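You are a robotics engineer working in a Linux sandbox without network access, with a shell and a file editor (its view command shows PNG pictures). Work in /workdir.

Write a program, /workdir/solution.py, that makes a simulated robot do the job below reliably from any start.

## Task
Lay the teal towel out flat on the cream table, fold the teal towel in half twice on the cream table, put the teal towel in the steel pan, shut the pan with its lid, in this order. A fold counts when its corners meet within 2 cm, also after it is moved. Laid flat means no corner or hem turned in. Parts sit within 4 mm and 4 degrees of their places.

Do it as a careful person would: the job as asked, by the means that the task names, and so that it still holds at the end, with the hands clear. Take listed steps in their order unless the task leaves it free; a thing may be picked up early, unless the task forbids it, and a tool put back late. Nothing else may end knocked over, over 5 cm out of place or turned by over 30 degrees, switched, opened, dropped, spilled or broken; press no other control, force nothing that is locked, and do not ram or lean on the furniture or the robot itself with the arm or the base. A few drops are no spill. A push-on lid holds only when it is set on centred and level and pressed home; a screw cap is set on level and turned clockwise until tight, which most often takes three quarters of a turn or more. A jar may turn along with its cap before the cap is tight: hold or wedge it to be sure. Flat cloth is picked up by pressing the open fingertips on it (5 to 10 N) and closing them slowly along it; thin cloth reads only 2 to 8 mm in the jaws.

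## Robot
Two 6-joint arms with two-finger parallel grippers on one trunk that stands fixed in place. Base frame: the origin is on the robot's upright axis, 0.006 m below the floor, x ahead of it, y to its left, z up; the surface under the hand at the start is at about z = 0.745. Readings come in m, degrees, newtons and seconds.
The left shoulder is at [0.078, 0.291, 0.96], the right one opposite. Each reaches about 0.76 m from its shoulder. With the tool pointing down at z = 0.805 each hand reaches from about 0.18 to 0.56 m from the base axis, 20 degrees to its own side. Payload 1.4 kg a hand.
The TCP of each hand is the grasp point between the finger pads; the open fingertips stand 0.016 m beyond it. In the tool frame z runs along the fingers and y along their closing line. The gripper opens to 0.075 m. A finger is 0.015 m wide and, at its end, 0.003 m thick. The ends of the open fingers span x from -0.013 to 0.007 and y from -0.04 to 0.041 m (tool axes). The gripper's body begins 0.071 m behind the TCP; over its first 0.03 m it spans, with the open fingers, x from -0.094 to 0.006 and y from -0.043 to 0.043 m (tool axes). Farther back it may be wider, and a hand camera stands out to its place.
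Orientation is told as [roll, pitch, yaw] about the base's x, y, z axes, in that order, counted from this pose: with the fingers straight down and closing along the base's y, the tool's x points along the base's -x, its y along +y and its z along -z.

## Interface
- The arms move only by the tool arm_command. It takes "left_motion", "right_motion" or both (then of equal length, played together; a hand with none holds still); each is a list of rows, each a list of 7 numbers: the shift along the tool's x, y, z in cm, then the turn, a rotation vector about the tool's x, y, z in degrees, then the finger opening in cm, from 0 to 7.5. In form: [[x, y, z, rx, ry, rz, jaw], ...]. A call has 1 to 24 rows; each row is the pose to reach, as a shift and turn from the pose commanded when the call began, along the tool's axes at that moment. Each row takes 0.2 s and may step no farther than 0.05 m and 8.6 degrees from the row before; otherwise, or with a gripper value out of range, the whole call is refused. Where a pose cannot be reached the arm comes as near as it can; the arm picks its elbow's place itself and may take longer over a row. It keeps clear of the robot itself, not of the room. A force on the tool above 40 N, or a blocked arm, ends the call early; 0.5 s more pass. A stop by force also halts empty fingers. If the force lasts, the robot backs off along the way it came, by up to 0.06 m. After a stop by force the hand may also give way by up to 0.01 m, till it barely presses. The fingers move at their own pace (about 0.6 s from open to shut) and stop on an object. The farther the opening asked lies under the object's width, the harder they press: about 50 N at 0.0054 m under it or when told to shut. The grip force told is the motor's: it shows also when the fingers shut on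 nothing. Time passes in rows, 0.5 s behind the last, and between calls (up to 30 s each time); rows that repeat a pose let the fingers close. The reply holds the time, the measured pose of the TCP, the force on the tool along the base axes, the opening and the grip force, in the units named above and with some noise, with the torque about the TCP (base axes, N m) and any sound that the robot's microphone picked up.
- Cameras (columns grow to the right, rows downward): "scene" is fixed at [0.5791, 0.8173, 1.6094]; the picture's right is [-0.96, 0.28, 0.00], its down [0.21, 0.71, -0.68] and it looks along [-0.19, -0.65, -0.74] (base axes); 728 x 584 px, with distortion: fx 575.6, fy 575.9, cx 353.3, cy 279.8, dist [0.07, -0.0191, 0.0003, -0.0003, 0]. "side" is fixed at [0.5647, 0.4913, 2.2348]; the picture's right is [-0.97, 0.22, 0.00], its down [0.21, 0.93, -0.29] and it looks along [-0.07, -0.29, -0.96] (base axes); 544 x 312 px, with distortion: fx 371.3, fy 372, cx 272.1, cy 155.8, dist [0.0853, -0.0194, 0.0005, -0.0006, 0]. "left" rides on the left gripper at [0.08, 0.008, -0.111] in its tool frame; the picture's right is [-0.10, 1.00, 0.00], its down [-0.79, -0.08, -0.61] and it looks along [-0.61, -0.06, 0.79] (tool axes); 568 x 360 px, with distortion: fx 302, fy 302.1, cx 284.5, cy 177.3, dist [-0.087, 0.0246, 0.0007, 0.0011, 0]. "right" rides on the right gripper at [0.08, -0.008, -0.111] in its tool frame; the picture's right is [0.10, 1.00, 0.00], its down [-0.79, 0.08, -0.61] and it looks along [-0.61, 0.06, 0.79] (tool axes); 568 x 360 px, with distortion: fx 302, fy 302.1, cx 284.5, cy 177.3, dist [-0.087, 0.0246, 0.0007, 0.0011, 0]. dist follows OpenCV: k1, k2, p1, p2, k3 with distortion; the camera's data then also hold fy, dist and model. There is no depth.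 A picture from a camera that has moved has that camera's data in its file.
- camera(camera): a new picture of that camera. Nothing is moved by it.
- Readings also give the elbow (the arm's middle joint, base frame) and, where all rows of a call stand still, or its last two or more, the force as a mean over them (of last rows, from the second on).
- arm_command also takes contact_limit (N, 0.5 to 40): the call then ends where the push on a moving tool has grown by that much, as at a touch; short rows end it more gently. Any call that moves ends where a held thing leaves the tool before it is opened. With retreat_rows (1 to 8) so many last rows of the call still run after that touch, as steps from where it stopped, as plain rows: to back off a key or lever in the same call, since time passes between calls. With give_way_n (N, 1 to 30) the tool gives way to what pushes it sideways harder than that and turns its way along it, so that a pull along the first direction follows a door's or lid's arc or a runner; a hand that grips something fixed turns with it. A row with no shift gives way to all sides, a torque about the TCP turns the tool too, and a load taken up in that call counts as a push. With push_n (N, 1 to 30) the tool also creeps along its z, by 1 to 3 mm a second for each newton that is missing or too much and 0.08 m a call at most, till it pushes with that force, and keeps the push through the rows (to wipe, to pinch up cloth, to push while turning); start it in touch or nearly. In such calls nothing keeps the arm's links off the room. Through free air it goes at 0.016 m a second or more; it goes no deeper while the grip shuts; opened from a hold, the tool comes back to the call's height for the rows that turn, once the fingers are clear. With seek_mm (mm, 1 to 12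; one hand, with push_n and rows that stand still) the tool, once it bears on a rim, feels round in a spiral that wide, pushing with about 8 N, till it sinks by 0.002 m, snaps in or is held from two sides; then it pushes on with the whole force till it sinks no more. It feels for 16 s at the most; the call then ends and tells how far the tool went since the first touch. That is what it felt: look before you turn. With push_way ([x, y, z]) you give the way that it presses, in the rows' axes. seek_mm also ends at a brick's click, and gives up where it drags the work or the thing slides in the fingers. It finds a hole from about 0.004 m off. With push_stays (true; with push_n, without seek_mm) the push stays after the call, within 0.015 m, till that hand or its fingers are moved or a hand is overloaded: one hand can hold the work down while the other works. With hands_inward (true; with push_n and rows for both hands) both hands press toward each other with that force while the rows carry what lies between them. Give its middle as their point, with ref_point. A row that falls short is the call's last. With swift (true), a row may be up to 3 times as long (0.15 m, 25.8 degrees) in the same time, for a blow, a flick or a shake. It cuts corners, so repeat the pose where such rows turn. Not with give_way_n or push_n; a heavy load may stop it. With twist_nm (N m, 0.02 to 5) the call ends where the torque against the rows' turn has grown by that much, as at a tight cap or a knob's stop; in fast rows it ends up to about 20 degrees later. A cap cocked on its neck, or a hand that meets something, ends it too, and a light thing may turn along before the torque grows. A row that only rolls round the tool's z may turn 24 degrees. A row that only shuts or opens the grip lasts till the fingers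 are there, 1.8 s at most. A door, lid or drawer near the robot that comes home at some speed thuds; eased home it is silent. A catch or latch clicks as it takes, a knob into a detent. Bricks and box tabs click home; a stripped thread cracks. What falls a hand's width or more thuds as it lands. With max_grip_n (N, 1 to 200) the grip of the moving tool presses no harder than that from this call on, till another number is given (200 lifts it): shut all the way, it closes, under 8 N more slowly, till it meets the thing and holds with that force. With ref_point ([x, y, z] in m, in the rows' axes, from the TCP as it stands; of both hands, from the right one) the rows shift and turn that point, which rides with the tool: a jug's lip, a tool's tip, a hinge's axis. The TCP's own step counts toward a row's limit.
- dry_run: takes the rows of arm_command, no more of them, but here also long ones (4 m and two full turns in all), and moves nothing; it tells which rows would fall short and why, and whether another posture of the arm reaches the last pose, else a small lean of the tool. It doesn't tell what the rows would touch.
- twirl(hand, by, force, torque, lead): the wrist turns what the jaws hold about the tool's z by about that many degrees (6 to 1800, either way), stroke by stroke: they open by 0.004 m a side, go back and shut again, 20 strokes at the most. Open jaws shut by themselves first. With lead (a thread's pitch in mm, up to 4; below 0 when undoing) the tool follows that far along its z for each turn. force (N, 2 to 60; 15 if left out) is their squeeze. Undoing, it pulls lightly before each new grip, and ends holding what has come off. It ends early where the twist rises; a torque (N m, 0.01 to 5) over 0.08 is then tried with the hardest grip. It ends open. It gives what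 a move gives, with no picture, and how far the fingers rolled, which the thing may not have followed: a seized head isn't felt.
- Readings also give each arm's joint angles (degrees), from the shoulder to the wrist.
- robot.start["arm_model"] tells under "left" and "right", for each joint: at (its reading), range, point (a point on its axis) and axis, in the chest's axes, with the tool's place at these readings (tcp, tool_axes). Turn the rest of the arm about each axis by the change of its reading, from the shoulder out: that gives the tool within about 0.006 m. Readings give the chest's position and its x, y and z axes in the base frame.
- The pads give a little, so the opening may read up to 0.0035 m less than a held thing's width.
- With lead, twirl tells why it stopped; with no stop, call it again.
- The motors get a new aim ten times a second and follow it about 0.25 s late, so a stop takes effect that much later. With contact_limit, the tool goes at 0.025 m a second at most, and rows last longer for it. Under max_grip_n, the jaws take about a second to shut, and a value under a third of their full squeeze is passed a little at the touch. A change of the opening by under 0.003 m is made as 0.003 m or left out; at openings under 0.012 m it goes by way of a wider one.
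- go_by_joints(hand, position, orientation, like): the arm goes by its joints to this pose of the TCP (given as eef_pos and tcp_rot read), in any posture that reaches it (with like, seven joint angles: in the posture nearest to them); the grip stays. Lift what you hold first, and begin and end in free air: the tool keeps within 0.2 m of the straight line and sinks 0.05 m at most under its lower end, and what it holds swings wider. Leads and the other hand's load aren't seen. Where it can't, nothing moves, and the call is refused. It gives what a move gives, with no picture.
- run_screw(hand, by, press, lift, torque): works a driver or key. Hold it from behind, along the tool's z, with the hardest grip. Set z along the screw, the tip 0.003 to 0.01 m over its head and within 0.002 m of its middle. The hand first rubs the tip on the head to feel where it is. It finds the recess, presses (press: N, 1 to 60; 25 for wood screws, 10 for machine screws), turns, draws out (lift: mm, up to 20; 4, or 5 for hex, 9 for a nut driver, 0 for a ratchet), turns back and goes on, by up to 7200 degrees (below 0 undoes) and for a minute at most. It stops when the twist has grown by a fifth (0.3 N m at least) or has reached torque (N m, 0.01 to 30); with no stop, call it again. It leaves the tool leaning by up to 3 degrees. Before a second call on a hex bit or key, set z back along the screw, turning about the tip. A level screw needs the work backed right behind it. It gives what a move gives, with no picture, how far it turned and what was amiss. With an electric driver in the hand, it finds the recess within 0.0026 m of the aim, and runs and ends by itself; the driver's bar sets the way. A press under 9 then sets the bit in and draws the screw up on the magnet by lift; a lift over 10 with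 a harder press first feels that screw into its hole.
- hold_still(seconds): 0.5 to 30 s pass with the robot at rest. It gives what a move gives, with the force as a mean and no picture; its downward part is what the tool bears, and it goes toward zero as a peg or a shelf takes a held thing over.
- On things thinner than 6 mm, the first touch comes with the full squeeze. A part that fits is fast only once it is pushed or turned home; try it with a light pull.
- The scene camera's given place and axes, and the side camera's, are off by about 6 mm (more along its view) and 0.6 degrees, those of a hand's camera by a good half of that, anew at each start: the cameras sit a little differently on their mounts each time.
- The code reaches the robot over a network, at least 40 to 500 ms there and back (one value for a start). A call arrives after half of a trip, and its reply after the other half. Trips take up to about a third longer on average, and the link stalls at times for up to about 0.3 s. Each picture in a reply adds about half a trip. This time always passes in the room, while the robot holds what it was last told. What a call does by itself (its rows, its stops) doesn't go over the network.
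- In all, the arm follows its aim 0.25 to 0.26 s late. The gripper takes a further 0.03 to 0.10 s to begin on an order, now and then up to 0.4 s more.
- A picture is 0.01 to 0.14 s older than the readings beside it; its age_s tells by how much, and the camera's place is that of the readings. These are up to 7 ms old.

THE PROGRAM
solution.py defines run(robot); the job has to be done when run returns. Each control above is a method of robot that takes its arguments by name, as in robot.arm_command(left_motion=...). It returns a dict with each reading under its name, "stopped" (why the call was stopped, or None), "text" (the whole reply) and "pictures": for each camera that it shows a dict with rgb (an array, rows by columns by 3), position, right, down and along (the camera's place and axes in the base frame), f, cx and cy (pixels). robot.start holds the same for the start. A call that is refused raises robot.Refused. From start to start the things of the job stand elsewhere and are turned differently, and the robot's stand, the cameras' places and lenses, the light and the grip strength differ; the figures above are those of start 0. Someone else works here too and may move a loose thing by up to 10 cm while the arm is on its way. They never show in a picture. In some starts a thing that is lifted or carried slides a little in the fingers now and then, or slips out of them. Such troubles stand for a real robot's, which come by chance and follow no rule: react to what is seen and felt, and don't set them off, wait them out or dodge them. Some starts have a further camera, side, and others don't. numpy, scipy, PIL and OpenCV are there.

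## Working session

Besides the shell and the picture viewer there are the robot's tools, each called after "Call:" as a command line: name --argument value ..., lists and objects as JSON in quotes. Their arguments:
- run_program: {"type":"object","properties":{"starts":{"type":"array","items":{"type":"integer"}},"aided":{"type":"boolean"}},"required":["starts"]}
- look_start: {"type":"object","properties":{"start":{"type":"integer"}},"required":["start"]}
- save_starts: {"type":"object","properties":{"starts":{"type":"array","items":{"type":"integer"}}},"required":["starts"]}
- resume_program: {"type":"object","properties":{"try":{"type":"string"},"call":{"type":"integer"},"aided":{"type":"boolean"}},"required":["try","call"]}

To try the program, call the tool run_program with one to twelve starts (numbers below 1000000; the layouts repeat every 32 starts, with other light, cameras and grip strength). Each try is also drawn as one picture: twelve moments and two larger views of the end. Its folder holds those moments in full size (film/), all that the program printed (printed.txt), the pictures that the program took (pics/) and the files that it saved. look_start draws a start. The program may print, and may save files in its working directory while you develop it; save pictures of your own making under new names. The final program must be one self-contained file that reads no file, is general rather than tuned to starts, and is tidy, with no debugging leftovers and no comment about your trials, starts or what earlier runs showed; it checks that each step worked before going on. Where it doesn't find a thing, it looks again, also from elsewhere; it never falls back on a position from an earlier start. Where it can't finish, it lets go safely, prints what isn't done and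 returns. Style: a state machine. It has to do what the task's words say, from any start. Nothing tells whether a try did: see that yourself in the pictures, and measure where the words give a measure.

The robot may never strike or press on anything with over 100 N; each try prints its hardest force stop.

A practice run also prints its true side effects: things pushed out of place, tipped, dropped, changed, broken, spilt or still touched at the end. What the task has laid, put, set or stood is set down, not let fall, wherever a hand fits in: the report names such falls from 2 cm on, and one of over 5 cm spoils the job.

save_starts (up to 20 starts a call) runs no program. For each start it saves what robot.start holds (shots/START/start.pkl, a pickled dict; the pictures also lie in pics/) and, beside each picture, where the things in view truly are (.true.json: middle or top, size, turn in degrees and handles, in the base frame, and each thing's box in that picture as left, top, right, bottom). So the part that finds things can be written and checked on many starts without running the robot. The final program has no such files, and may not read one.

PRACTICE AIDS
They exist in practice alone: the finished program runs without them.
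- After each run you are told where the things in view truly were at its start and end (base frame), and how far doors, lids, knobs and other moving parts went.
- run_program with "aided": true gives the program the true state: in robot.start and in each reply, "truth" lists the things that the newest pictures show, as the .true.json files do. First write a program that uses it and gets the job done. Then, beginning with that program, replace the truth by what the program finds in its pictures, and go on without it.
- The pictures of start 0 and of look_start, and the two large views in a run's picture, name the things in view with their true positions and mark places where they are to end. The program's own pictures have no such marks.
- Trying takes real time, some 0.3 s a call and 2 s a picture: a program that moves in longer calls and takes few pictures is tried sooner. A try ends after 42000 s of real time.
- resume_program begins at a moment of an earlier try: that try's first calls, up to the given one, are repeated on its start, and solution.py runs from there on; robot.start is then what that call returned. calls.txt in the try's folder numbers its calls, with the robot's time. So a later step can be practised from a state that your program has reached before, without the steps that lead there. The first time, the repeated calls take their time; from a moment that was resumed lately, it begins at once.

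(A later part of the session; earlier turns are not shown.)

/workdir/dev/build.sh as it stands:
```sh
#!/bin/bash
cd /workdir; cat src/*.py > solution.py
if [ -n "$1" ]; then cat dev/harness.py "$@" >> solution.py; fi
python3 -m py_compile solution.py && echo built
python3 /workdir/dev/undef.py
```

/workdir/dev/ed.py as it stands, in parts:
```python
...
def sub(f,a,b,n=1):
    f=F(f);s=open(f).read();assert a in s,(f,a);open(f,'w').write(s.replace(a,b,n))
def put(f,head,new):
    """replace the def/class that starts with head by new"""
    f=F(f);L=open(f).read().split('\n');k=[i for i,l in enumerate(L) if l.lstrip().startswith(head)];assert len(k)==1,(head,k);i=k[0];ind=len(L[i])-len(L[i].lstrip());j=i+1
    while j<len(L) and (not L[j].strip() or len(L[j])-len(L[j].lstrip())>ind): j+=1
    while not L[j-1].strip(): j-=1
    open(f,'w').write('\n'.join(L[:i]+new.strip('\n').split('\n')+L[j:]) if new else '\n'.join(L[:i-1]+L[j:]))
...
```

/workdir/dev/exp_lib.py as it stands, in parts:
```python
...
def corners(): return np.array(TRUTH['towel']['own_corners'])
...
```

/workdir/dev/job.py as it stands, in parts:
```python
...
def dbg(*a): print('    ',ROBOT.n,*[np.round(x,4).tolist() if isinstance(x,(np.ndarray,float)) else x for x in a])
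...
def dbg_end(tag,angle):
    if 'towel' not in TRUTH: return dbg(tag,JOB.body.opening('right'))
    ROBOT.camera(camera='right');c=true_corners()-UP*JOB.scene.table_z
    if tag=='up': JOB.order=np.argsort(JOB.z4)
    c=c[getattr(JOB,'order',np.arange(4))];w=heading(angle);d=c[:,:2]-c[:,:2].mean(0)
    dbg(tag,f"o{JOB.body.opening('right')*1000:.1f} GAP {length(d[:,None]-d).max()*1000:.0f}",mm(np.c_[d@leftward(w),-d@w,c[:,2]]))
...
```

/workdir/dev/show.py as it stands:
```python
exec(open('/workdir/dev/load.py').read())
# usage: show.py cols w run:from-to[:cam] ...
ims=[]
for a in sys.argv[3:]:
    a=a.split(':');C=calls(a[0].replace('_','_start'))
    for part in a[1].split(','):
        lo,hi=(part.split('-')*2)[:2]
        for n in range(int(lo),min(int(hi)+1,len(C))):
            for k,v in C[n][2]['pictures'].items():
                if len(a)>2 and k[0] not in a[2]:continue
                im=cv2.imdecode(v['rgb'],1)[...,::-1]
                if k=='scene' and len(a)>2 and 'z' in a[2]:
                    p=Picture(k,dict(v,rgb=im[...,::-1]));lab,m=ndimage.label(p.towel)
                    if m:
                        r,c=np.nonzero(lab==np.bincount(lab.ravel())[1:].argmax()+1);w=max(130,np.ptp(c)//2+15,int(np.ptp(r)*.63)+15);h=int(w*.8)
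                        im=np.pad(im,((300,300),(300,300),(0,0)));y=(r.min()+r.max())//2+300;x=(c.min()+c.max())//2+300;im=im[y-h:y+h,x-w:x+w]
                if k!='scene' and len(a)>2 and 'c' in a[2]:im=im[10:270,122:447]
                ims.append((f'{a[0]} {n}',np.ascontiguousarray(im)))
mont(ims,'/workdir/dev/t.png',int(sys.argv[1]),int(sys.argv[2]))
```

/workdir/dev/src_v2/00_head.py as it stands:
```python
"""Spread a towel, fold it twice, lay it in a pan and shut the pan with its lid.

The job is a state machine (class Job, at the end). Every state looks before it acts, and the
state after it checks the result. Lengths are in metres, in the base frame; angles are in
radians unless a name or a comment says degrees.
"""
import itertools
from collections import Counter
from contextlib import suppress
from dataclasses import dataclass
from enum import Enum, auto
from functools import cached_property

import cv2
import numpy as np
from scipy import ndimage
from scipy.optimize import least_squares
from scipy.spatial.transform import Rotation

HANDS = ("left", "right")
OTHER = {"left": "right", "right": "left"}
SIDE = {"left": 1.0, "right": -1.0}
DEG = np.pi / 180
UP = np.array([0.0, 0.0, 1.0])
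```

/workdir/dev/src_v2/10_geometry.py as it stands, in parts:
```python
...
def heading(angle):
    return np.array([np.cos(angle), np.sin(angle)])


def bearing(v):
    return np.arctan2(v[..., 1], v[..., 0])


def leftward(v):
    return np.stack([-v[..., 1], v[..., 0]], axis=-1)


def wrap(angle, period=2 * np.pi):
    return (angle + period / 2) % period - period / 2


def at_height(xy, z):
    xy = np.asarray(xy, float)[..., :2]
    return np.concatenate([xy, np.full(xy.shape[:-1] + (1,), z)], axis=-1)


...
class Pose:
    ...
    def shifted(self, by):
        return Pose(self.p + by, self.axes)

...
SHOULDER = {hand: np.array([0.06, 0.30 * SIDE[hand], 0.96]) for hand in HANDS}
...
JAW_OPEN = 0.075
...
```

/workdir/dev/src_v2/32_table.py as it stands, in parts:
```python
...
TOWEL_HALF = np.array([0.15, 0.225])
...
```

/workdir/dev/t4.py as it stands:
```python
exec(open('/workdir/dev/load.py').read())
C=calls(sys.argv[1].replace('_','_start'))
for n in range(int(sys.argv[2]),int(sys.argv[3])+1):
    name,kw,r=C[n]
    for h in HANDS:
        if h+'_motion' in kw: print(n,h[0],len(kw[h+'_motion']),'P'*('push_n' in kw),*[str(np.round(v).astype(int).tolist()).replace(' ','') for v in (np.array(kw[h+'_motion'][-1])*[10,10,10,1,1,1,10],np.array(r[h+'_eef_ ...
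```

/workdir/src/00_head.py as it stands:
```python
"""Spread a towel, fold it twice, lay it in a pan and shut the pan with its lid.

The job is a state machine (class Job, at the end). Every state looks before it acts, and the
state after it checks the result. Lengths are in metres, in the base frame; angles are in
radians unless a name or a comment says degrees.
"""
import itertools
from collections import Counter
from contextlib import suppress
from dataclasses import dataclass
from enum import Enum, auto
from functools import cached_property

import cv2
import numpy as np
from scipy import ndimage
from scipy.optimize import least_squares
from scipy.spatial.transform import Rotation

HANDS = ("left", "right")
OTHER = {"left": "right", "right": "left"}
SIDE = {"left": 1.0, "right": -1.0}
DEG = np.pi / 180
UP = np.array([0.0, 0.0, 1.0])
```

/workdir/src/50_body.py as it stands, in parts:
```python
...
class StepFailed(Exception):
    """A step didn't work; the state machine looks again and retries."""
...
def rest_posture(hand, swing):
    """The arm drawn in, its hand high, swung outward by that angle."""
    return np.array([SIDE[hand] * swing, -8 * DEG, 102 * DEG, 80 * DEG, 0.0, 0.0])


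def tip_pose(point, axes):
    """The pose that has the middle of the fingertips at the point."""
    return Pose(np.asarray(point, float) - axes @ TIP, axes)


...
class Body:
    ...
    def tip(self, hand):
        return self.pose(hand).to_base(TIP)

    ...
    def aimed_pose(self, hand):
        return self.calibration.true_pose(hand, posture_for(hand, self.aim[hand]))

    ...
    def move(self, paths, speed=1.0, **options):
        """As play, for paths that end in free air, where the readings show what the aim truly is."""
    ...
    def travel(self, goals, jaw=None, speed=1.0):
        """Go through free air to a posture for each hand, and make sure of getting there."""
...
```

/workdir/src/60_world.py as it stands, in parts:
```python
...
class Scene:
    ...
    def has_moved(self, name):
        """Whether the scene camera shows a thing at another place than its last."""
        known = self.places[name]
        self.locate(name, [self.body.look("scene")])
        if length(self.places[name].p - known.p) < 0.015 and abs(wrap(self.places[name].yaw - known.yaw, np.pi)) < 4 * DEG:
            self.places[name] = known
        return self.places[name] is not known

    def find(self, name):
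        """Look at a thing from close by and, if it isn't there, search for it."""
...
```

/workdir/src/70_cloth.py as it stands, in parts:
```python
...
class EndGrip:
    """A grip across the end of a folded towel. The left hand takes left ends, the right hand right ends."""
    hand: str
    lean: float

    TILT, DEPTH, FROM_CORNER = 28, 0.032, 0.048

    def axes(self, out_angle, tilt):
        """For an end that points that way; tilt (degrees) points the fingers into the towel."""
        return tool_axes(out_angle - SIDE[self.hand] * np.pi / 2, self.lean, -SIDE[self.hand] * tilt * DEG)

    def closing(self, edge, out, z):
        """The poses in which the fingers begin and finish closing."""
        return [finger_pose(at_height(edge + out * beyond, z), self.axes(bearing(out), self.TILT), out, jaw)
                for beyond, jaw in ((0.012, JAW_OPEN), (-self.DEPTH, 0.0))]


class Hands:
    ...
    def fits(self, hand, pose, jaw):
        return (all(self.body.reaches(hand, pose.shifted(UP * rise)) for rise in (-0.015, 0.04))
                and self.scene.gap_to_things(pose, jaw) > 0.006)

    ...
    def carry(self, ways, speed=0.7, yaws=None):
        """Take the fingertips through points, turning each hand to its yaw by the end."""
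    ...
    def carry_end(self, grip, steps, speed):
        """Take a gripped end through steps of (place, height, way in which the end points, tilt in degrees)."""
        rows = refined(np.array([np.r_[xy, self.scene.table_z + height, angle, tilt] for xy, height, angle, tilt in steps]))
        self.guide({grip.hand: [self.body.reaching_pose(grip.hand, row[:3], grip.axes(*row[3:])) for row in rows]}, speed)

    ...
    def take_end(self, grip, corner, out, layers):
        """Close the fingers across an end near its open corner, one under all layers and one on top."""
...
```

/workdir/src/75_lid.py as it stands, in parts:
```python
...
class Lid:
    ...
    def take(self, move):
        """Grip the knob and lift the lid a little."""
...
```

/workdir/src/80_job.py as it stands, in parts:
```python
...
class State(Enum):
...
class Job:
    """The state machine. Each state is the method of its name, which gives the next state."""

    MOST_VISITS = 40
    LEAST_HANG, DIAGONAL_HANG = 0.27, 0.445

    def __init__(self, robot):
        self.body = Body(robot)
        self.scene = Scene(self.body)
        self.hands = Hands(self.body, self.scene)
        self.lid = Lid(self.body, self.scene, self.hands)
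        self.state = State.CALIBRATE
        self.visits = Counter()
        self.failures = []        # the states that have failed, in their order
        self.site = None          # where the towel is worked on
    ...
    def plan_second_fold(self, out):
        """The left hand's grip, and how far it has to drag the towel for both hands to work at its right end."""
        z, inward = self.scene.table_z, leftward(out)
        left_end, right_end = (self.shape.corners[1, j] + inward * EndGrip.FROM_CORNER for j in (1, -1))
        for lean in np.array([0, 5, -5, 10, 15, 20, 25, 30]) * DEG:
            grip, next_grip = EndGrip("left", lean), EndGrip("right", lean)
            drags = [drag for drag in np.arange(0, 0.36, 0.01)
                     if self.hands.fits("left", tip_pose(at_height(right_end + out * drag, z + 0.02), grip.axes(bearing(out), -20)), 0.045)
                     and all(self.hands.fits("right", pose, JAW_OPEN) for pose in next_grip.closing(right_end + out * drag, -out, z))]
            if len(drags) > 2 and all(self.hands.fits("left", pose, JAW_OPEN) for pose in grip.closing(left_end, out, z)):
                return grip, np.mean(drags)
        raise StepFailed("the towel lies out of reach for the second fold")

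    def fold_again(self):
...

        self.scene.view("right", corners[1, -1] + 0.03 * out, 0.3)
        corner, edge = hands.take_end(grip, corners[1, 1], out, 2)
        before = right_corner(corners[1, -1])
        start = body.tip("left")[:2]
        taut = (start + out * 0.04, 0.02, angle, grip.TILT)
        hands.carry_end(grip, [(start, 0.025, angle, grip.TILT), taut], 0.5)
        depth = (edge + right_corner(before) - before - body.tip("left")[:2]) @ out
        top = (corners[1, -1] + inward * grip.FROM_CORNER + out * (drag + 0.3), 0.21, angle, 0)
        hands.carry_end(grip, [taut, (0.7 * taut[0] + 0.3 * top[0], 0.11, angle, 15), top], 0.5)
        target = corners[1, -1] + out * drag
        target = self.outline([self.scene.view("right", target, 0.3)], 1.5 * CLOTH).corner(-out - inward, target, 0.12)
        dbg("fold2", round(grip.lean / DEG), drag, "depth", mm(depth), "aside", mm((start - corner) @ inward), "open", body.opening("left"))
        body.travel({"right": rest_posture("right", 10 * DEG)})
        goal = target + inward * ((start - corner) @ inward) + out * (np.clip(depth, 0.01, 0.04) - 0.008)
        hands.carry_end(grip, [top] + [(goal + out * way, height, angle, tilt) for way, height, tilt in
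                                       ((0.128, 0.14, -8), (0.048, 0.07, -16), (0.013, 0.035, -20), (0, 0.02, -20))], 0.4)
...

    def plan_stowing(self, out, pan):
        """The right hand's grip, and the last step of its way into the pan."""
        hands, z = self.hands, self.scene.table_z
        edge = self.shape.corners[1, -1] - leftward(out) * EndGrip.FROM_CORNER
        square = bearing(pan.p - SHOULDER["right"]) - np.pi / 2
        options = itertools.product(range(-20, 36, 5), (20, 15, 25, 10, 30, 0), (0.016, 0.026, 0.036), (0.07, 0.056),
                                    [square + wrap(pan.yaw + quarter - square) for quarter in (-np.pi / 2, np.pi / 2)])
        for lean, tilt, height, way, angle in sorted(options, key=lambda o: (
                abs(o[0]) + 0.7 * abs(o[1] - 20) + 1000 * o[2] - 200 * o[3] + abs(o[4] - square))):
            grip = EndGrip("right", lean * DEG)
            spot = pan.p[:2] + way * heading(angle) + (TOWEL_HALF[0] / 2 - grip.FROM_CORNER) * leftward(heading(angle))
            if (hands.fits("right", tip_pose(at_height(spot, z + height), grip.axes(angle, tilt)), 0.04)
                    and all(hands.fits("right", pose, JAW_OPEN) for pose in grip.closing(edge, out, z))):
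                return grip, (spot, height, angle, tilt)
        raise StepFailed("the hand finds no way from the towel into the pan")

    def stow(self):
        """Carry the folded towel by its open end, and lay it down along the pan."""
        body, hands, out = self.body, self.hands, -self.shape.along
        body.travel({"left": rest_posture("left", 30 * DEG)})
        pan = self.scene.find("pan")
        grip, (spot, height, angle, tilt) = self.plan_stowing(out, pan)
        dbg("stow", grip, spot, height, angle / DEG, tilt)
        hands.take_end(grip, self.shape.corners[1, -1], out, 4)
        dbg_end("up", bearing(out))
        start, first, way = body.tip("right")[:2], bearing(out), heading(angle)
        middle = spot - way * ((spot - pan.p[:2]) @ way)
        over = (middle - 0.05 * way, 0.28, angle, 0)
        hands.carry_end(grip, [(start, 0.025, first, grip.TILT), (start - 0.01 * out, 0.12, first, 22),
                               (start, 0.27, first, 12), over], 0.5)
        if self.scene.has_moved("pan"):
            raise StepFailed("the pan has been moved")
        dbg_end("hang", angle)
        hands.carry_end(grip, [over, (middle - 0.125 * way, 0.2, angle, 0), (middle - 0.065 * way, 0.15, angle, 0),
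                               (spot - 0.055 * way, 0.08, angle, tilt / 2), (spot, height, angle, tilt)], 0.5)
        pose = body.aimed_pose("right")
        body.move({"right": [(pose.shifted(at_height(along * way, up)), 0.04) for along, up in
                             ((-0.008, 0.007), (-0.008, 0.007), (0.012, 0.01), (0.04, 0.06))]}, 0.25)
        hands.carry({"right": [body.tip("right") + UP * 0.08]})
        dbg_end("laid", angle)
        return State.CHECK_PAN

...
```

View /workdir/dev/t.png

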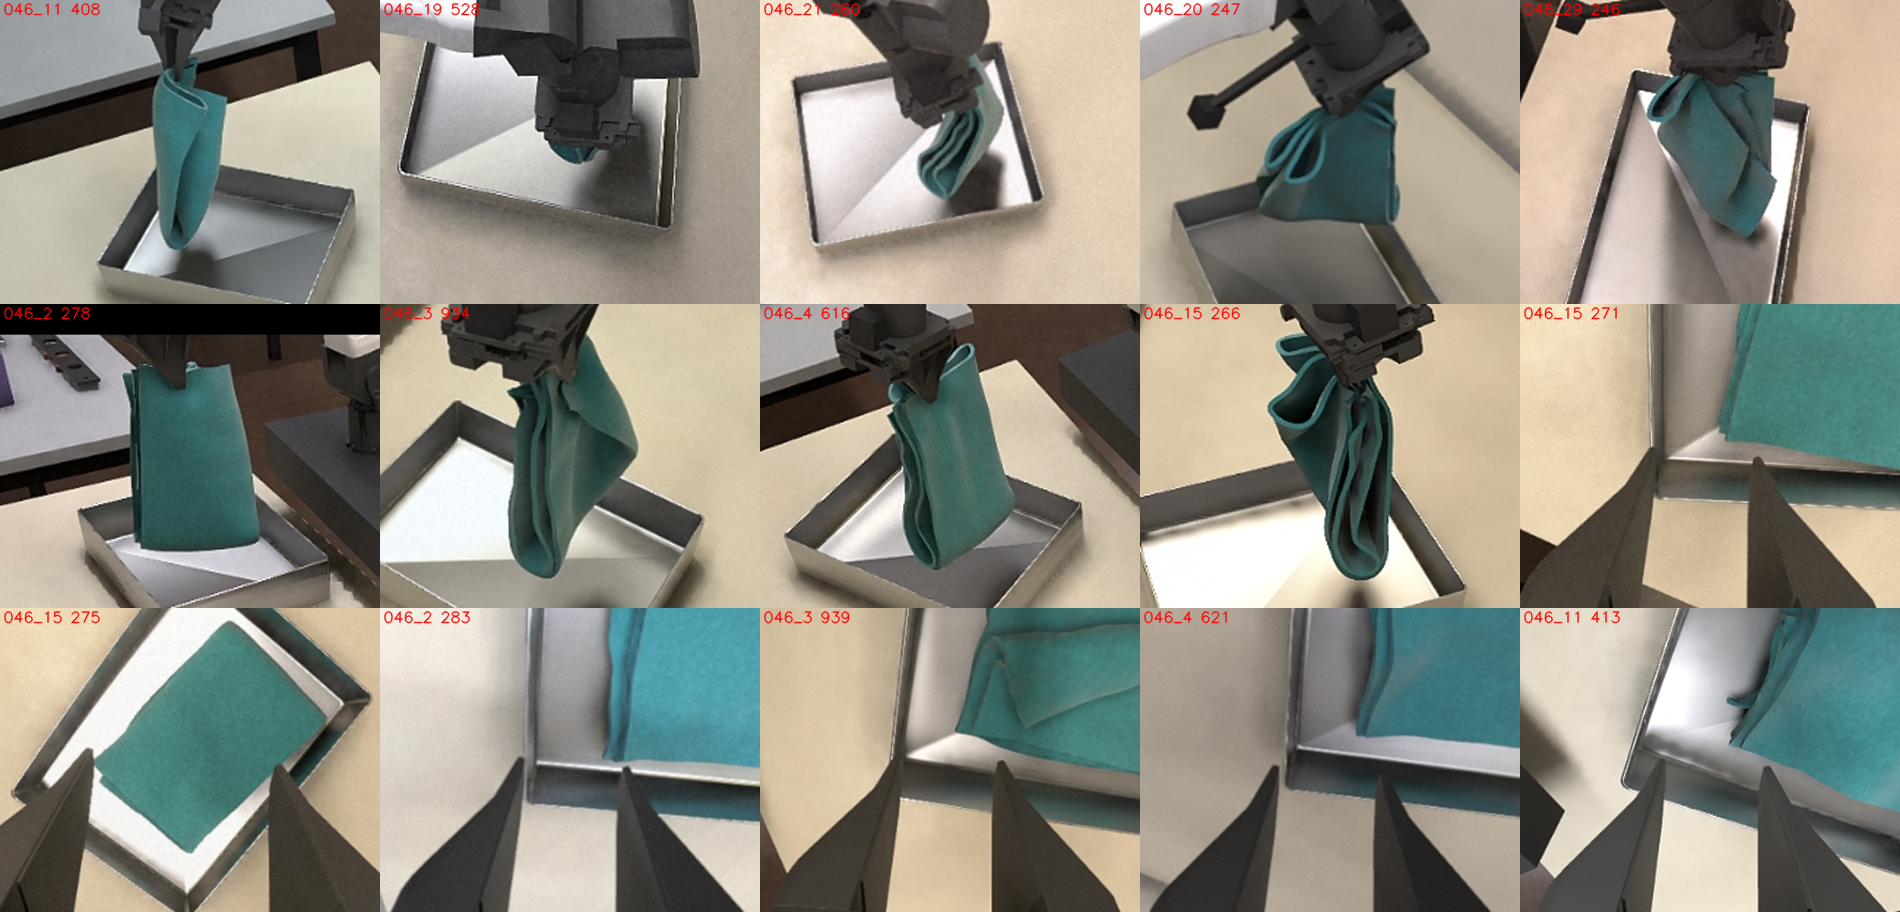

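```bash
cd /workdir && cp -r src dev/src_v3 && python3 - <<'E'
exec(open('/workdir/dev/ed.py').read())
sub(70,'''    lean: float

    TILT, DEPTH, FROM_CORNER = 28, 0.032, 0.048
''','''    lean: float
    from_corner: float

    TILT, DEPTH = 28, 0.032
''')
sub(70,'grip.FROM_CORNER','grip.from_corner',9)
sub(80,'grip.FROM_CORNER','grip.from_corner',9)
sub(80,'''    LEAST_HANG, DIAGONAL_HANG = 0.27, 0.445
''','''    LEAST_HANG, DIAGONAL_HANG = 0.27, 0.445
    FOLDING_GRIP, STOWING_GRIP = 0.048, 0.064  # how far from its open corner an end is gripped
''')
sub(80,'inward * EndGrip.FROM_CORNER for j','inward * self.FOLDING_GRIP for j')
sub(80,'grip, next_grip = EndGrip("left", lean), EndGrip("right", lean)','grip, next_grip = (EndGrip(hand, lean, self.FOLDING_GRIP) for hand in HANDS)')
put(80,'def plan_stowing','''
    def plan_stowing(self, out, pan):
        """The right hand's grip as it is made and as it is in the pan, and the last step of its way there."""
        hands, z = self.hands, self.scene.table_z
        edge = self.shape.corners[1, -1] - leftward(out) * self.STOWING_GRIP
        grips = [EndGrip("right", lean * DEG, self.STOWING_GRIP) for lean in sorted(range(-20, 36, 5), key=abs)]
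        takes = [grip for grip in grips if all(hands.fits("right", pose, JAW_OPEN) for pose in grip.closing(edge, out, z))]
        square = bearing(pan.p - SHOULDER["right"]) - np.pi / 2
        options = itertools.product(grips, (20, 15, 25, 10, 30, 0), (0.016, 0.026, 0.036), (0.07, 0.056),
                                    [square + wrap(pan.yaw + quarter - square) for quarter in (-np.pi / 2, np.pi / 2)])
        for grip, tilt, height, way, angle in sorted(options, key=lambda o: (
                abs(o[0].lean / DEG) + 0.7 * abs(o[1] - 20) + 1000 * o[2] - 200 * o[3] + abs(o[4] - square))):
            spot = pan.p[:2] + way * heading(angle) + (TOWEL_HALF[0] / 2 - grip.from_corner) * leftward(heading(angle))
            if takes and hands.fits("right", tip_pose(at_height(spot, z + height), grip.axes(angle, tilt)), 0.04):
                return takes[0], grip, (spot, height, angle, tilt)
        raise StepFailed("the hand finds no way from the towel into the pan")
''')
sub(80,'''        grip, (spot, height, angle, tilt) = self.plan_stowing(out, pan)
        dbg("stow", grip, spot, height, angle / DEG, tilt)
        hands.take_end(grip, self.shape.corners[1, -1], out, 4)''','''        take, grip, (spot, height, angle, tilt) = self.plan_stowing(out, pan)
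        dbg("stow", take.lean / DEG, grip.lean / DEG, spot, height, angle / DEG, tilt)
        hands.take_end(take, self.shape.corners[1, -1], out, 4)''')
sub(80,'''        hands.carry_end(grip, [(start, 0.025, first, grip.TILT), (start - 0.01''','''        hands.carry_end(take, [(start, 0.025, first, grip.TILT), (start - 0.01''')
E
grep -n HANDS src/10_geometry.py src/00_head.py | head -3; cat dev/snap.sh
cat > dev/var.py <<'E'
MAX_T=2500;STOP_AT=('recover','fetch_lid','inspect')
E
dev/snap.sh 046_21 243; dev/build.sh dev/var.py dev/snap.py dev/job.py
```

```text
src/10_geometry.py:111:SHOULDER = {hand: np.array([0.06, 0.30 * SIDE[hand], 0.96]) for hand in HANDS}
src/00_head.py:20:HANDS = ("left", "right")
#!/bin/bash
# snap.sh RUN CALL : embed the job's state at that call
python3 - "$@" <<'P' > /workdir/dev/snap.py
import sys,pickle
f=open('/workdir/runs/%s/snaps.pkl'%sys.argv[1].replace('_','_start'),'rb');got=None
while True:
    try:n,b=pickle.load(f)
    except EOFError:break
    if n==int(sys.argv[2]):got=b
assert got
print('SNAP=',repr(got))
P
built
undefined set() set() unused set()
```

Call:
resume_program --try "046_start21" --call 243 --aided true

```text
start 21: the program ran to its end; ended at 456 s after 27 calls; force stops 0; side effects: none; picture: runs/047_start21/film.png
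truly, at the start (base frame, m): teal towel middle [0.498, 0.032, 0.767], its own corners [[0.586, 0.095, 0.75], [0.508, -0.049, 0.748], [0.543, 0.01, 0.804], [0.388, 0.129, 0.748]], 26% lying open; cream table top [0.602, 0.02, 0.745], turned -93.0 degrees; steel pan top [0.546, -0.378, 0.749], turned 118.0 degrees; steel pan middle [0.546, -0.378, 0.775], turned 118.0 degrees; clear pan lid middle [0.534, 0.382, 0.765], turned 104.0 degrees
truly, at the end (base frame, m): teal towel middle [0.562, -0.383, 0.763], its own corners [[0.493, -0.479, 0.762], [0.489, -0.471, 0.752], [0.459, -0.453, 0.758], [0.496, -0.479, 0.773]], 26% lying open; cream table top [0.602, 0.02, 0.745], turned -93.0 degrees; steel pan top [0.546, -0.378, 0.749], turned 118.0 degrees; steel pan middle [0.546, -0.378, 0.775], turned 118.0 degrees; clear pan lid middle [0.444, 0.525, 0.765], turned 89.0 degrees
```

```bash
cd /workdir && dev/snap.sh 046_29 229; dev/build.sh dev/var.py dev/snap.py dev/job.py
```

```text
built
undefined set() set() unused set()
```

Call:
resume_program --try "046_start29" --call 229 --aided true

```text
start 29: the program ran to its end; ended at 438 s after 27 calls; force stops 0; side effects: none; picture: runs/048_start29/film.png
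truly, at the start (base frame, m): teal towel middle [0.509, 0.091, 0.753], its own corners [[0.581, 0.172, 0.736], [0.537, 0.014, 0.734], [0.558, 0.079, 0.789], [0.381, 0.162, 0.734]], 26% lying open; cream table top [0.614, 0.103, 0.731], turned -80.0 degrees; steel pan top [0.573, -0.267, 0.735], turned -167.0 degrees; steel pan middle [0.573, -0.267, 0.761], turned -167.0 degrees; clear pan lid middle [0.424, 0.417, 0.751], turned -79.0 degrees
truly, at the end (base frame, m): teal towel middle [0.57, -0.26, 0.748], its own corners [[0.649, -0.365, 0.738], [0.628, -0.359, 0.744], [0.637, -0.364, 0.738], [0.648, -0.355, 0.752]], 27% lying open; cream table top [0.614, 0.103, 0.731], turned -80.0 degrees; steel pan top [0.573, -0.267, 0.735], turned -167.0 degrees; steel pan middle [0.573, -0.267, 0.761], turned -167.0 degrees; clear pan lid middle [0.372, 0.554, 0.751], turned -79.0 degrees
```

```bash
cd /workdir && dev/snap.sh 046_11 391; dev/build.sh dev/var.py dev/snap.py dev/job.py
```

```text
built
undefined set() set() unused set()
```

Call:
resume_program --try "046_start11" --call 391 --aided true

```text
start 11: the program ran to its end; ended at 731 s after 27 calls; force stops 0; side effects: none; picture: runs/049_start11/film.png
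truly, at the start (base frame, m): teal towel middle [0.391, -0.135, 0.771], its own corners [[0.479, -0.072, 0.756], [0.402, -0.22, 0.753], [0.45, -0.175, 0.793], [0.278, -0.04, 0.753]], 26% lying open; cream table top [0.468, -0.143, 0.75], turned -99.0 degrees; steel pan top [0.409, -0.467, 0.754], turned 40.0 degrees; steel pan middle [0.409, -0.467, 0.78], turned 40.0 degrees; clear pan lid middle [0.476, 0.196, 0.77], turned -138.0 degrees
truly, at the end (base frame, m): teal towel middle [0.433, -0.486, 0.768], its own corners [[0.323, -0.417, 0.765], [0.322, -0.464, 0.768], [0.313, -0.461, 0.761], [0.317, -0.459, 0.757]], 26% lying open; cream table top [0.468, -0.143, 0.75], turned -99.0 degrees; steel pan top [0.409, -0.467, 0.754], turned 40.0 degrees; steel pan middle [0.409, -0.467, 0.78], turned 40.0 degrees; clear pan lid middle [0.372, 0.362, 0.77], turned -94.0 degrees
```

```bash
cd /workdir; cat > dev/st.sh <<'E'
#!/bin/bash
# stow summary + pictures for runs
args=""
for k in "$@"; do for d in runs/${k}_*; do echo "== $d"; grep -E "GAP|stow |FAILED|Error|STOP" $d/log.txt | sed -E 's/shape \[[^]]*\] //; s/\| GAP ([0-9]+).*/| \1/' | cut -c1-200 | head -8
r=$(basename $d | sed 's/_start/_/'); u=$(awk '$2=="up"{print $1}' $d/log.txt|tail -1); h=$(awk '$2=="hang" && $4=="GAP"{print $1}' $d/log.txt|tail -1); l=$(awk '$2=="laid"{print $1}' $d/log.txt|tail -1)
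args="$args $r:$u:rc $r:$((h-1)):sz $r:$h,$l,$((l+4)):rc"; done; done
python3 dev/show.py 5 340 $args
E
chmod +x dev/st.sh; dev/st.sh 047 048 049
```

```text
== runs/047_start21
     4 stow 0.0 0.0 [0.4899, -0.423] 0.016 -151.7149 15
     15 up o10.2 GAP 27 [[-12, -8, 12], [-4, -3, 23], [8, 1, 39], [7, 11, 51]]
     19 hang o9.2 GAP 30 [[-12, -13, 279], [-3, -7, 296], [9, 7, 314], [5, 12, 318]]
     23 laid o40.0 GAP 45 [[-27, -14, 14], [3, 4, 8], [12, 4, 18], [13, 6, 29]]
     27 yaw 106 area 0.031 size [166, 230] w [150, 136] l [201, 219] ang [68, 103, 65, 121] rag 18 | 45
== runs/048_start29
     4 stow 0.0 15.0 [0.5977, -0.3305] 0.016 -77.0194 15
     15 up o8.6 GAP 21 [[-5, -10, 15], [-8, 10, 26], [5, -7, 28], [8, 6, 48]]
     19 hang o8.3 GAP 28 [[7, -15, 281], [-10, 2, 290], [7, 2, 309], [-4, 11, 315]]
     23 laid o40.3 GAP 22 [[-4, -2, 7], [-12, 5, 13], [7, -6, 7], [9, 4, 21]]
     27 yaw 2 area 0.034 size [162, 221] w [145, 145] l [214, 216] ang [100, 114, 104, 105] rag 11 | 22
== runs/049_start11
     4 stow 0.0 0.0 [0.3638, -0.4368] 0.016 -229.9033 15
     15 up o8.5 GAP 24 [[-12, -6, 3], [1, -2, 14], [6, -2, 26], [6, 11, 39]]
     19 hang o8.3 GAP 29 [[-10, -5, 273], [-2, -8, 281], [4, -5, 284], [8, 18, 294]]
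     23 laid o40.5 GAP 47 [[-25, -23, 14], [7, 6, 6], [11, 5, 10], [6, 13, 17]]
     27 yaw 40 area 0.029 size [162, 221] w [145, 142] l [161, 208] ang [103, 103, 80, 112] rag 12 | 47
```

View /workdir/dev/t.png

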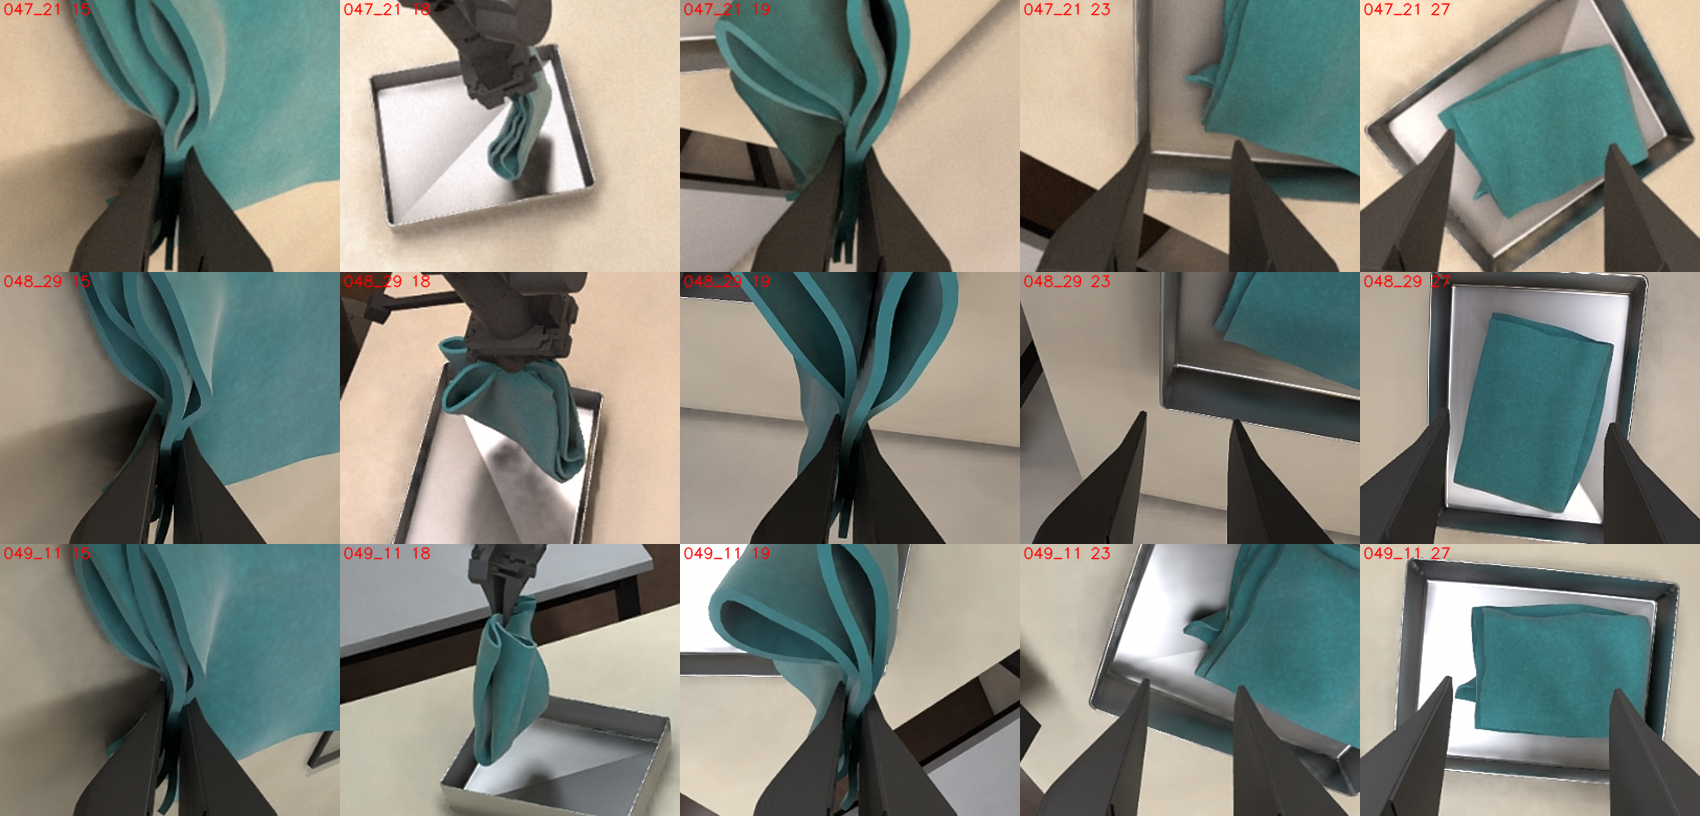

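```bash
cd /workdir && cat > dev/exp_s.py <<'E'
def _stow(self):
    body, hands, out = self.body, self.hands, -self.shape.along
    Job.STOWING_GRIP=X.get('fc',.048)
    EndGrip.DEPTH=X.get('depth',.032)
    body.travel({"left": rest_posture("left", 30 * DEG)})
    pan = self.scene.find("pan")
    take, grip, (spot, height, angle, tilt) = self.plan_stowing(out, pan)
    if 'lean' in X: grip=EndGrip('right',X['lean']*DEG,take.from_corner)
    height=X.get('h',height);tilt=X.get('tilt',tilt)
    dbg("stow", take.lean / DEG, grip.lean / DEG, spot, height, angle / DEG, tilt,X)
    hands.take_end(take, self.shape.corners[1, -1], out, 4)
    dbg_end("up", bearing(out))
    start, first, way = body.tip("right")[:2], bearing(out), heading(angle);left=leftward(way)
    lat=X.get('lat',0.)
    spot=spot-left*lat/2
    middle = spot - way * ((spot - pan.p[:2]) @ way)+left*X.get('lat0',0.)
    over = (middle - 0.05 * way, 0.28, angle, 0)
    hands.carry_end(take, [(start, 0.025, first, grip.TILT), (start - 0.01 * out, 0.12, first, 22),
                           (start, 0.27, first, 12), over], 0.5)
    self.scene.has_moved("pan")
    dbg_end("hang", angle)
    steps=[over, (middle - 0.125 * way, 0.2, angle, 0), (middle - 0.065 * way, 0.15, angle, 0),
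                           (spot - 0.055 * way+left*lat, 0.08, angle, tilt / 2)]
    if lat: steps+=[(spot-.012*way+left*lat, height+.02, angle, tilt)]
    hands.carry_end(grip, steps+[(spot, height, angle, tilt)], 0.5)
    dbg_end("down", angle)
    pose = body.aimed_pose("right")
    rel=X.get('rel',((-0.008,0, 0.007), (-0.008,0, 0.007), (0.012,0, 0.01), (0.04,0, 0.06)))
    body.move({"right": [(pose.shifted(at_height(along * way+side*left, up)), X.get('jaw',0.04)) for along,side, up in rel]}, 0.25)
    hands.carry({"right": [body.tip("right") + UP * 0.08]})
    dbg_end("laid", angle)
    return State.CHECK_PAN
Job.stow=_stow
MAX_T=2500;STOP_AT=('recover','fetch_lid','inspect')
E
cat > dev/x.sh <<'E'
#!/bin/bash
# x.sh RUN CALL 'dict args' [exp]
echo "X=dict($3)" > /workdir/dev/var.py; /workdir/dev/snap.sh $1 $2; /workdir/dev/build.sh dev/var.py dev/${4:-exp_s}.py dev/snap.py dev/job.py | grep -v -e built -e 'undefined set() set()'
exit 0
E
chmod +x dev/x.sh; dev/x.sh 046_11 391 'fc=.056,lat=.025'
```

```text
(no output)
```

Call:
resume_program --try "046_start11" --call 391 --aided true

```text
start 11: the program ran to its end; ended at 718 s after 19 calls; force stops 0; side effects: face towel is still touched; picture: runs/050_start11/film.png
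truly, at the start (base frame, m): teal towel middle [0.391, -0.135, 0.771], its own corners [[0.479, -0.072, 0.756], [0.402, -0.22, 0.753], [0.45, -0.175, 0.793], [0.278, -0.04, 0.753]], 26% lying open; cream table top [0.468, -0.143, 0.75], turned -99.0 degrees; steel pan top [0.409, -0.467, 0.754], turned 40.0 degrees; steel pan middle [0.409, -0.467, 0.78], turned 40.0 degrees; clear pan lid middle [0.476, 0.196, 0.77], turned -138.0 degrees
truly, at the end (base frame, m): teal towel middle [0.438, -0.493, 0.944], its own corners [[0.386, -0.502, 1.026], [0.385, -0.531, 1.054], [0.377, -0.527, 1.047], [0.38, -0.508, 1.034]], 8% lying open; cream table top [0.468, -0.143, 0.75], turned -99.0 degrees; steel pan top [0.409, -0.467, 0.754], turned 40.0 degrees; steel pan middle [0.409, -0.467, 0.78], turned 40.0 degrees; clear pan lid middle [0.372, 0.362, 0.77], turned -94.0 degrees
```

```bash
cd /workdir && dev/x.sh 046_11 391 'fc=.056,lean=15'
```

```text
(no output)
```

Call:
resume_program --try "046_start11" --call 391 --aided true

```text
start 11: the program ran to its end; ended at 718 s after 19 calls; force stops 0; side effects: face towel is still touched; picture: runs/051_start11/film.png
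truly, at the start (base frame, m): teal towel middle [0.391, -0.135, 0.771], its own corners [[0.479, -0.072, 0.756], [0.402, -0.22, 0.753], [0.45, -0.175, 0.793], [0.278, -0.04, 0.753]], 26% lying open; cream table top [0.468, -0.143, 0.75], turned -99.0 degrees; steel pan top [0.409, -0.467, 0.754], turned 40.0 degrees; steel pan middle [0.409, -0.467, 0.78], turned 40.0 degrees; clear pan lid middle [0.476, 0.196, 0.77], turned -138.0 degrees
truly, at the end (base frame, m): teal towel middle [0.43, -0.496, 0.944], its own corners [[0.375, -0.511, 1.02], [0.381, -0.539, 1.058], [0.374, -0.538, 1.046], [0.374, -0.514, 1.031]], 9% lying open; cream table top [0.468, -0.143, 0.75], turned -99.0 degrees; steel pan top [0.409, -0.467, 0.754], turned 40.0 degrees; steel pan middle [0.409, -0.467, 0.78], turned 40.0 degrees; clear pan lid middle [0.372, 0.362, 0.77], turned -94.0 degrees
```

```bash
cd /workdir && dev/x.sh 046_11 391 'fc=.056,depth=.045'
```

```text
(no output)
```

Call:
resume_program --try "046_start11" --call 391 --aided true

```text
start 11: the program ran to its end; ended at 732 s after 28 calls; force stops 0; side effects: none; picture: runs/052_start11/film.png
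truly, at the start (base frame, m): teal towel middle [0.391, -0.135, 0.771], its own corners [[0.479, -0.072, 0.756], [0.402, -0.22, 0.753], [0.45, -0.175, 0.793], [0.278, -0.04, 0.753]], 26% lying open; cream table top [0.468, -0.143, 0.75], turned -99.0 degrees; steel pan top [0.409, -0.467, 0.754], turned 40.0 degrees; steel pan middle [0.409, -0.467, 0.78], turned 40.0 degrees; clear pan lid middle [0.476, 0.196, 0.77], turned -138.0 degrees
truly, at the end (base frame, m): teal towel middle [0.414, -0.481, 0.766], its own corners [[0.311, -0.432, 0.757], [0.299, -0.442, 0.772], [0.297, -0.438, 0.765], [0.3, -0.429, 0.764]], 27% lying open; cream table top [0.468, -0.143, 0.75], turned -99.0 degrees; steel pan top [0.409, -0.467, 0.754], turned 40.0 degrees; steel pan middle [0.409, -0.467, 0.78], turned 40.0 degrees; clear pan lid middle [0.372, 0.362, 0.77], turned -94.0 degrees
```

```bash
cd /workdir; dev/st.sh 050 051 052
```

```text
== runs/050_start11
     4 stow 0.0 0.0 [0.3483, -0.431] 0.016 -229.8891 15 {'fc': 0.056, 'lat': 0.025}
     15 up o8.5 GAP 22 [[-11, -6, 10], [0, -3, 14], [6, 0, 31], [5, 9, 44]]
     19 hang o8.2 GAP 29 [[-13, -9, 275], [-5, -9, 284], [10, 5, 296], [7, 13, 303]]
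   FAILED at 19 reaching_pose:885 < carry_end:1320 < _stow:2210
== runs/051_start11
     4 stow 0.0 15.0 [0.3486, -0.4313] 0.016 -229.8966 15 {'fc': 0.056, 'lean': 15}
     15 up o8.4 GAP 16 [[-8, -5, 7], [1, -2, 10], [6, 0, 29], [2, 8, 45]]
     19 hang o7.7 GAP 29 [[-9, -12, 270], [-6, -10, 280], [10, 8, 295], [5, 14, 307]]
   FAILED at 19 reaching_pose:885 < carry_end:1320 < _stow:2210
== runs/052_start11
     4 stow 0.0 0.0 [0.3482, -0.4309] 0.016 -229.8986 15 {'fc': 0.056, 'depth': 0.045}
     15 up o8.8 GAP 26 [[-13, -9, 12], [2, -1, 19], [9, 5, 43], [2, 5, 49]]
     19 hang o8.1 GAP 38 [[-13, -17, 274], [-5, -7, 282], [10, 9, 302], [9, 14, 306]]
     21 down o8.0 GAP 22 [[-8, -9, 13], [-5, -4, 25], [7, 5, 44], [6, 8, 51]]
     24 laid o40.0 GAP 16 [[-9, 3, 6], [-3, -6, 13], [5, -1, 14], [6, 3, 21]]
     28 yaw 36 area 0.029 size [155, 224] w [146, 153] l [166, 218] ang [95, 99, 84, 109] rag 17 | 16Traceback (most recent call last):
  File "/workdir/dev/show.py", line 8, in <module>
    for n in range(int(lo),min(int(hi)+1,len(C))):
                   ~~~^^^^
ValueError: invalid literal for int() with base 10: ''
```

View /workdir/dev/t.png

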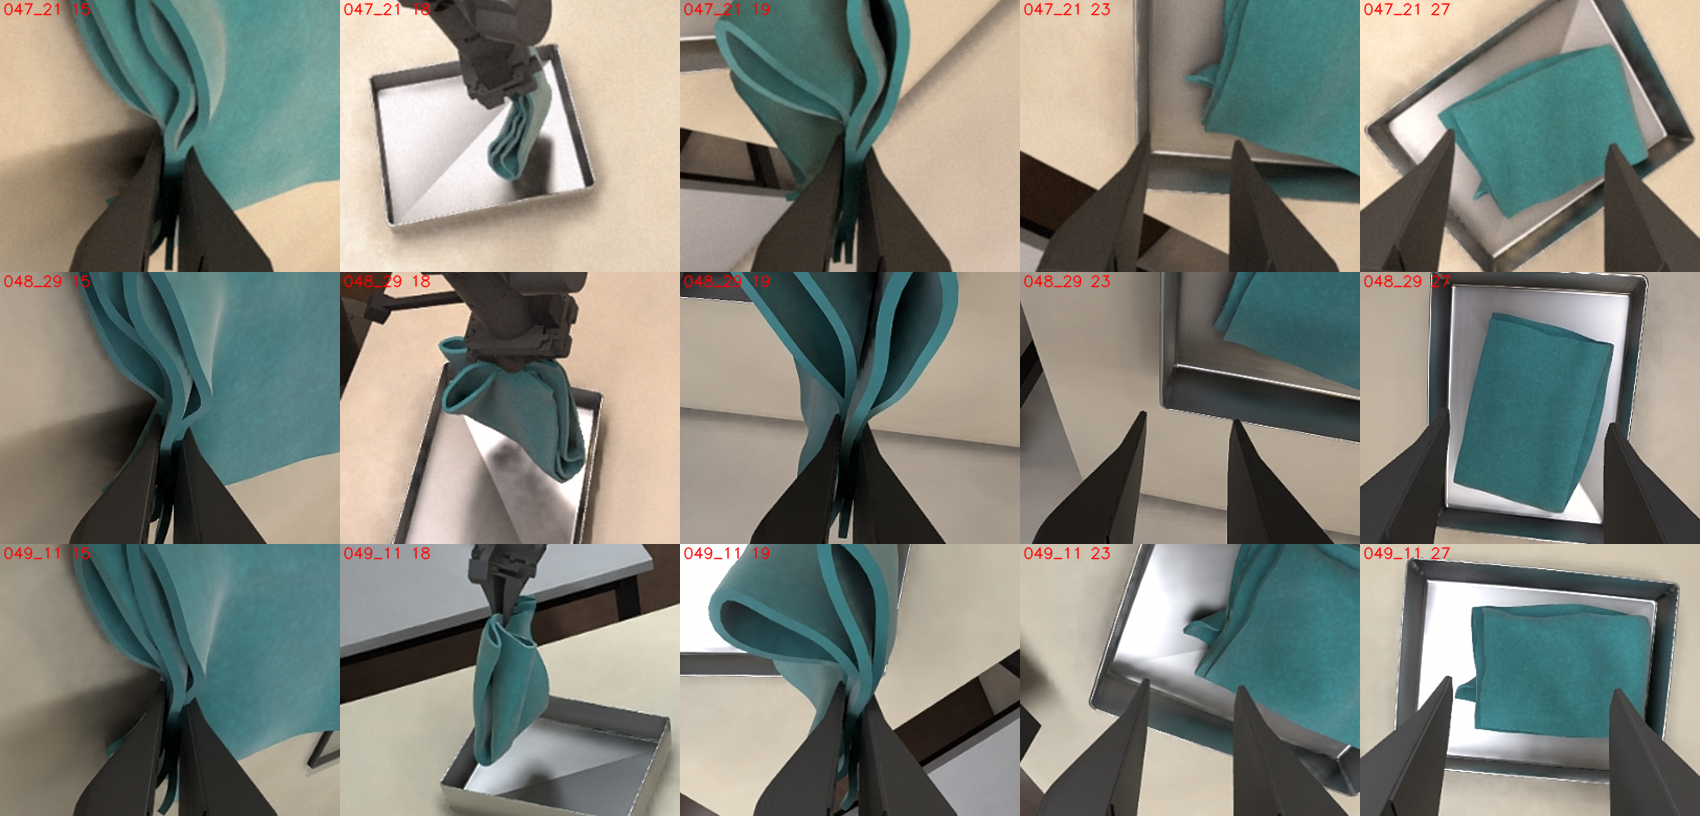

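```bash
cd /workdir && awk '/FETCH_LID/{f=1} f' runs/046_start15/log.txt | head -16 | cut -c1-200; awk '/FETCH_LID/{f=1} f' runs/046_start29/log.txt | head -16 | cut -c1-200; python3 dev/t4.py 046_29 279 289 | cut -c1-220;  python3 dev/show.py 5 380 046_15:292-314 046_29:272-303
```

```text
275 t435 FETCH_LID 
     277 locate left True 0.97 moved 4 lid err [-6, 3, 3] -0.7
     279 locate left True 0.83 moved 2 lid err [-6, 5, 3] -0.5
290 t461 FETCH_LID 
     292 locate right True 0.95 moved 12 lid err [-1, 2, 3] 0.3
292 t464 SHUT_PAN 
     295 locate right True 0.61 moved 3 pan err [-3, -10, 3] 0.1
     297 locate right True 0.75 moved 50 pan err [5, 40, 3] -89.1
   FAILED at 297 look_from_above:1536 < shut:1659 < shut_pan:2082
SHUT_PAN: the pan has been moved
297 t475 RECOVER 
303 t487 FREE_LID 
     312 knob 0.2785 [0.3392, -0.5962, 0.8407]
   FAILED at 321 grasp:1545 < take_off:1616 < free_lid:2100
FREE_LID: the fingers missed the lid's knob
321 t518 RECOVER 
255 t437 FETCH_LID 
     257 locate left True 0.91 moved 1 lid err [-1, 7, 0] -0.2
     259 locate left True 0.98 moved 1 lid err [-1, 6, 0] -0.8
270 t466 FETCH_LID 
     272 locate left True 0.97 moved 3 lid err [0, 4, 0] -0.0
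272 t469 SHUT_PAN 
     275 locate right True 0.54 moved 4 pan err [-1, 5, 0] 0.3
     277 locate right True 0.56 moved 11 pan err [8, -1, 0] -0.5
     279 locate right True 0.71 moved 5 lid err [0, 9, 0] 1.5
   FAILED at 287 grasp:1545 < take:1551 < shut:1660 < shut_pan:2082
SHUT_PAN: the fingers missed the lid's knob
287 t498 RECOVER 
293 t509 FREE_LID 
     301 knob 0.2674 [0.491, -0.5465, 0.7861]
   FAILED at 310 grasp:1545 < take_off:1616 < free_lid:2100
FREE_LID: the fingers missed the lid's knob
280 r 2  [-2,6,56,-2,2,0,65] [375,83,815] [54,67,0,39,70,92,-31] [4,4,0] 65.0 
281 r 2  [-1,3,20,0,0,0,65] [375,89,797] [54,68,0,40,67,92,-30] [0,1,2] 65.0 
282 r 2  [3,3,15,0,0,0,65] [372,87,780] [54,68,0,43,64,92,-30] [-3,-2,1] 65.0 
283 r 1  [0,0,10,0,0,0,65] [371,88,771] [54,69,0,44,62,92,-30] [0,0,1] 65.0 
284 r 3  [0,0,0,0,0,0,0] [371,87,769] [54,69,0,44,62,92,-30] [-1,-1,0] 0.0 
285 r 3  [0,0,0,0,0,0,60] [369,87,766] [54,69,0,45,62,92,-30] [1,1,0] 60.1 
286 r 3  [-2,-3,-50,0,0,0,60] [368,84,811] [54,66,0,40,70,92,-30] [0,0,-1] 60.1 
287 r 4  [-2,-3,-60,2,-2,0,60] [370,84,873] [54,61,0,36,76,92,-30] [7,10,0] 60.1 
288 l 3  [0,0,-3,0,0,0,50] [229,423,1025] [-37,-6,0,99,84,89,3] [0,0,-1] 50.2 
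289 l 3  [1,0,-7,0,-3,0,50] [229,423,1034] [-37,-8,0,99,84,89,3] [0,1,0] 50.2 
```

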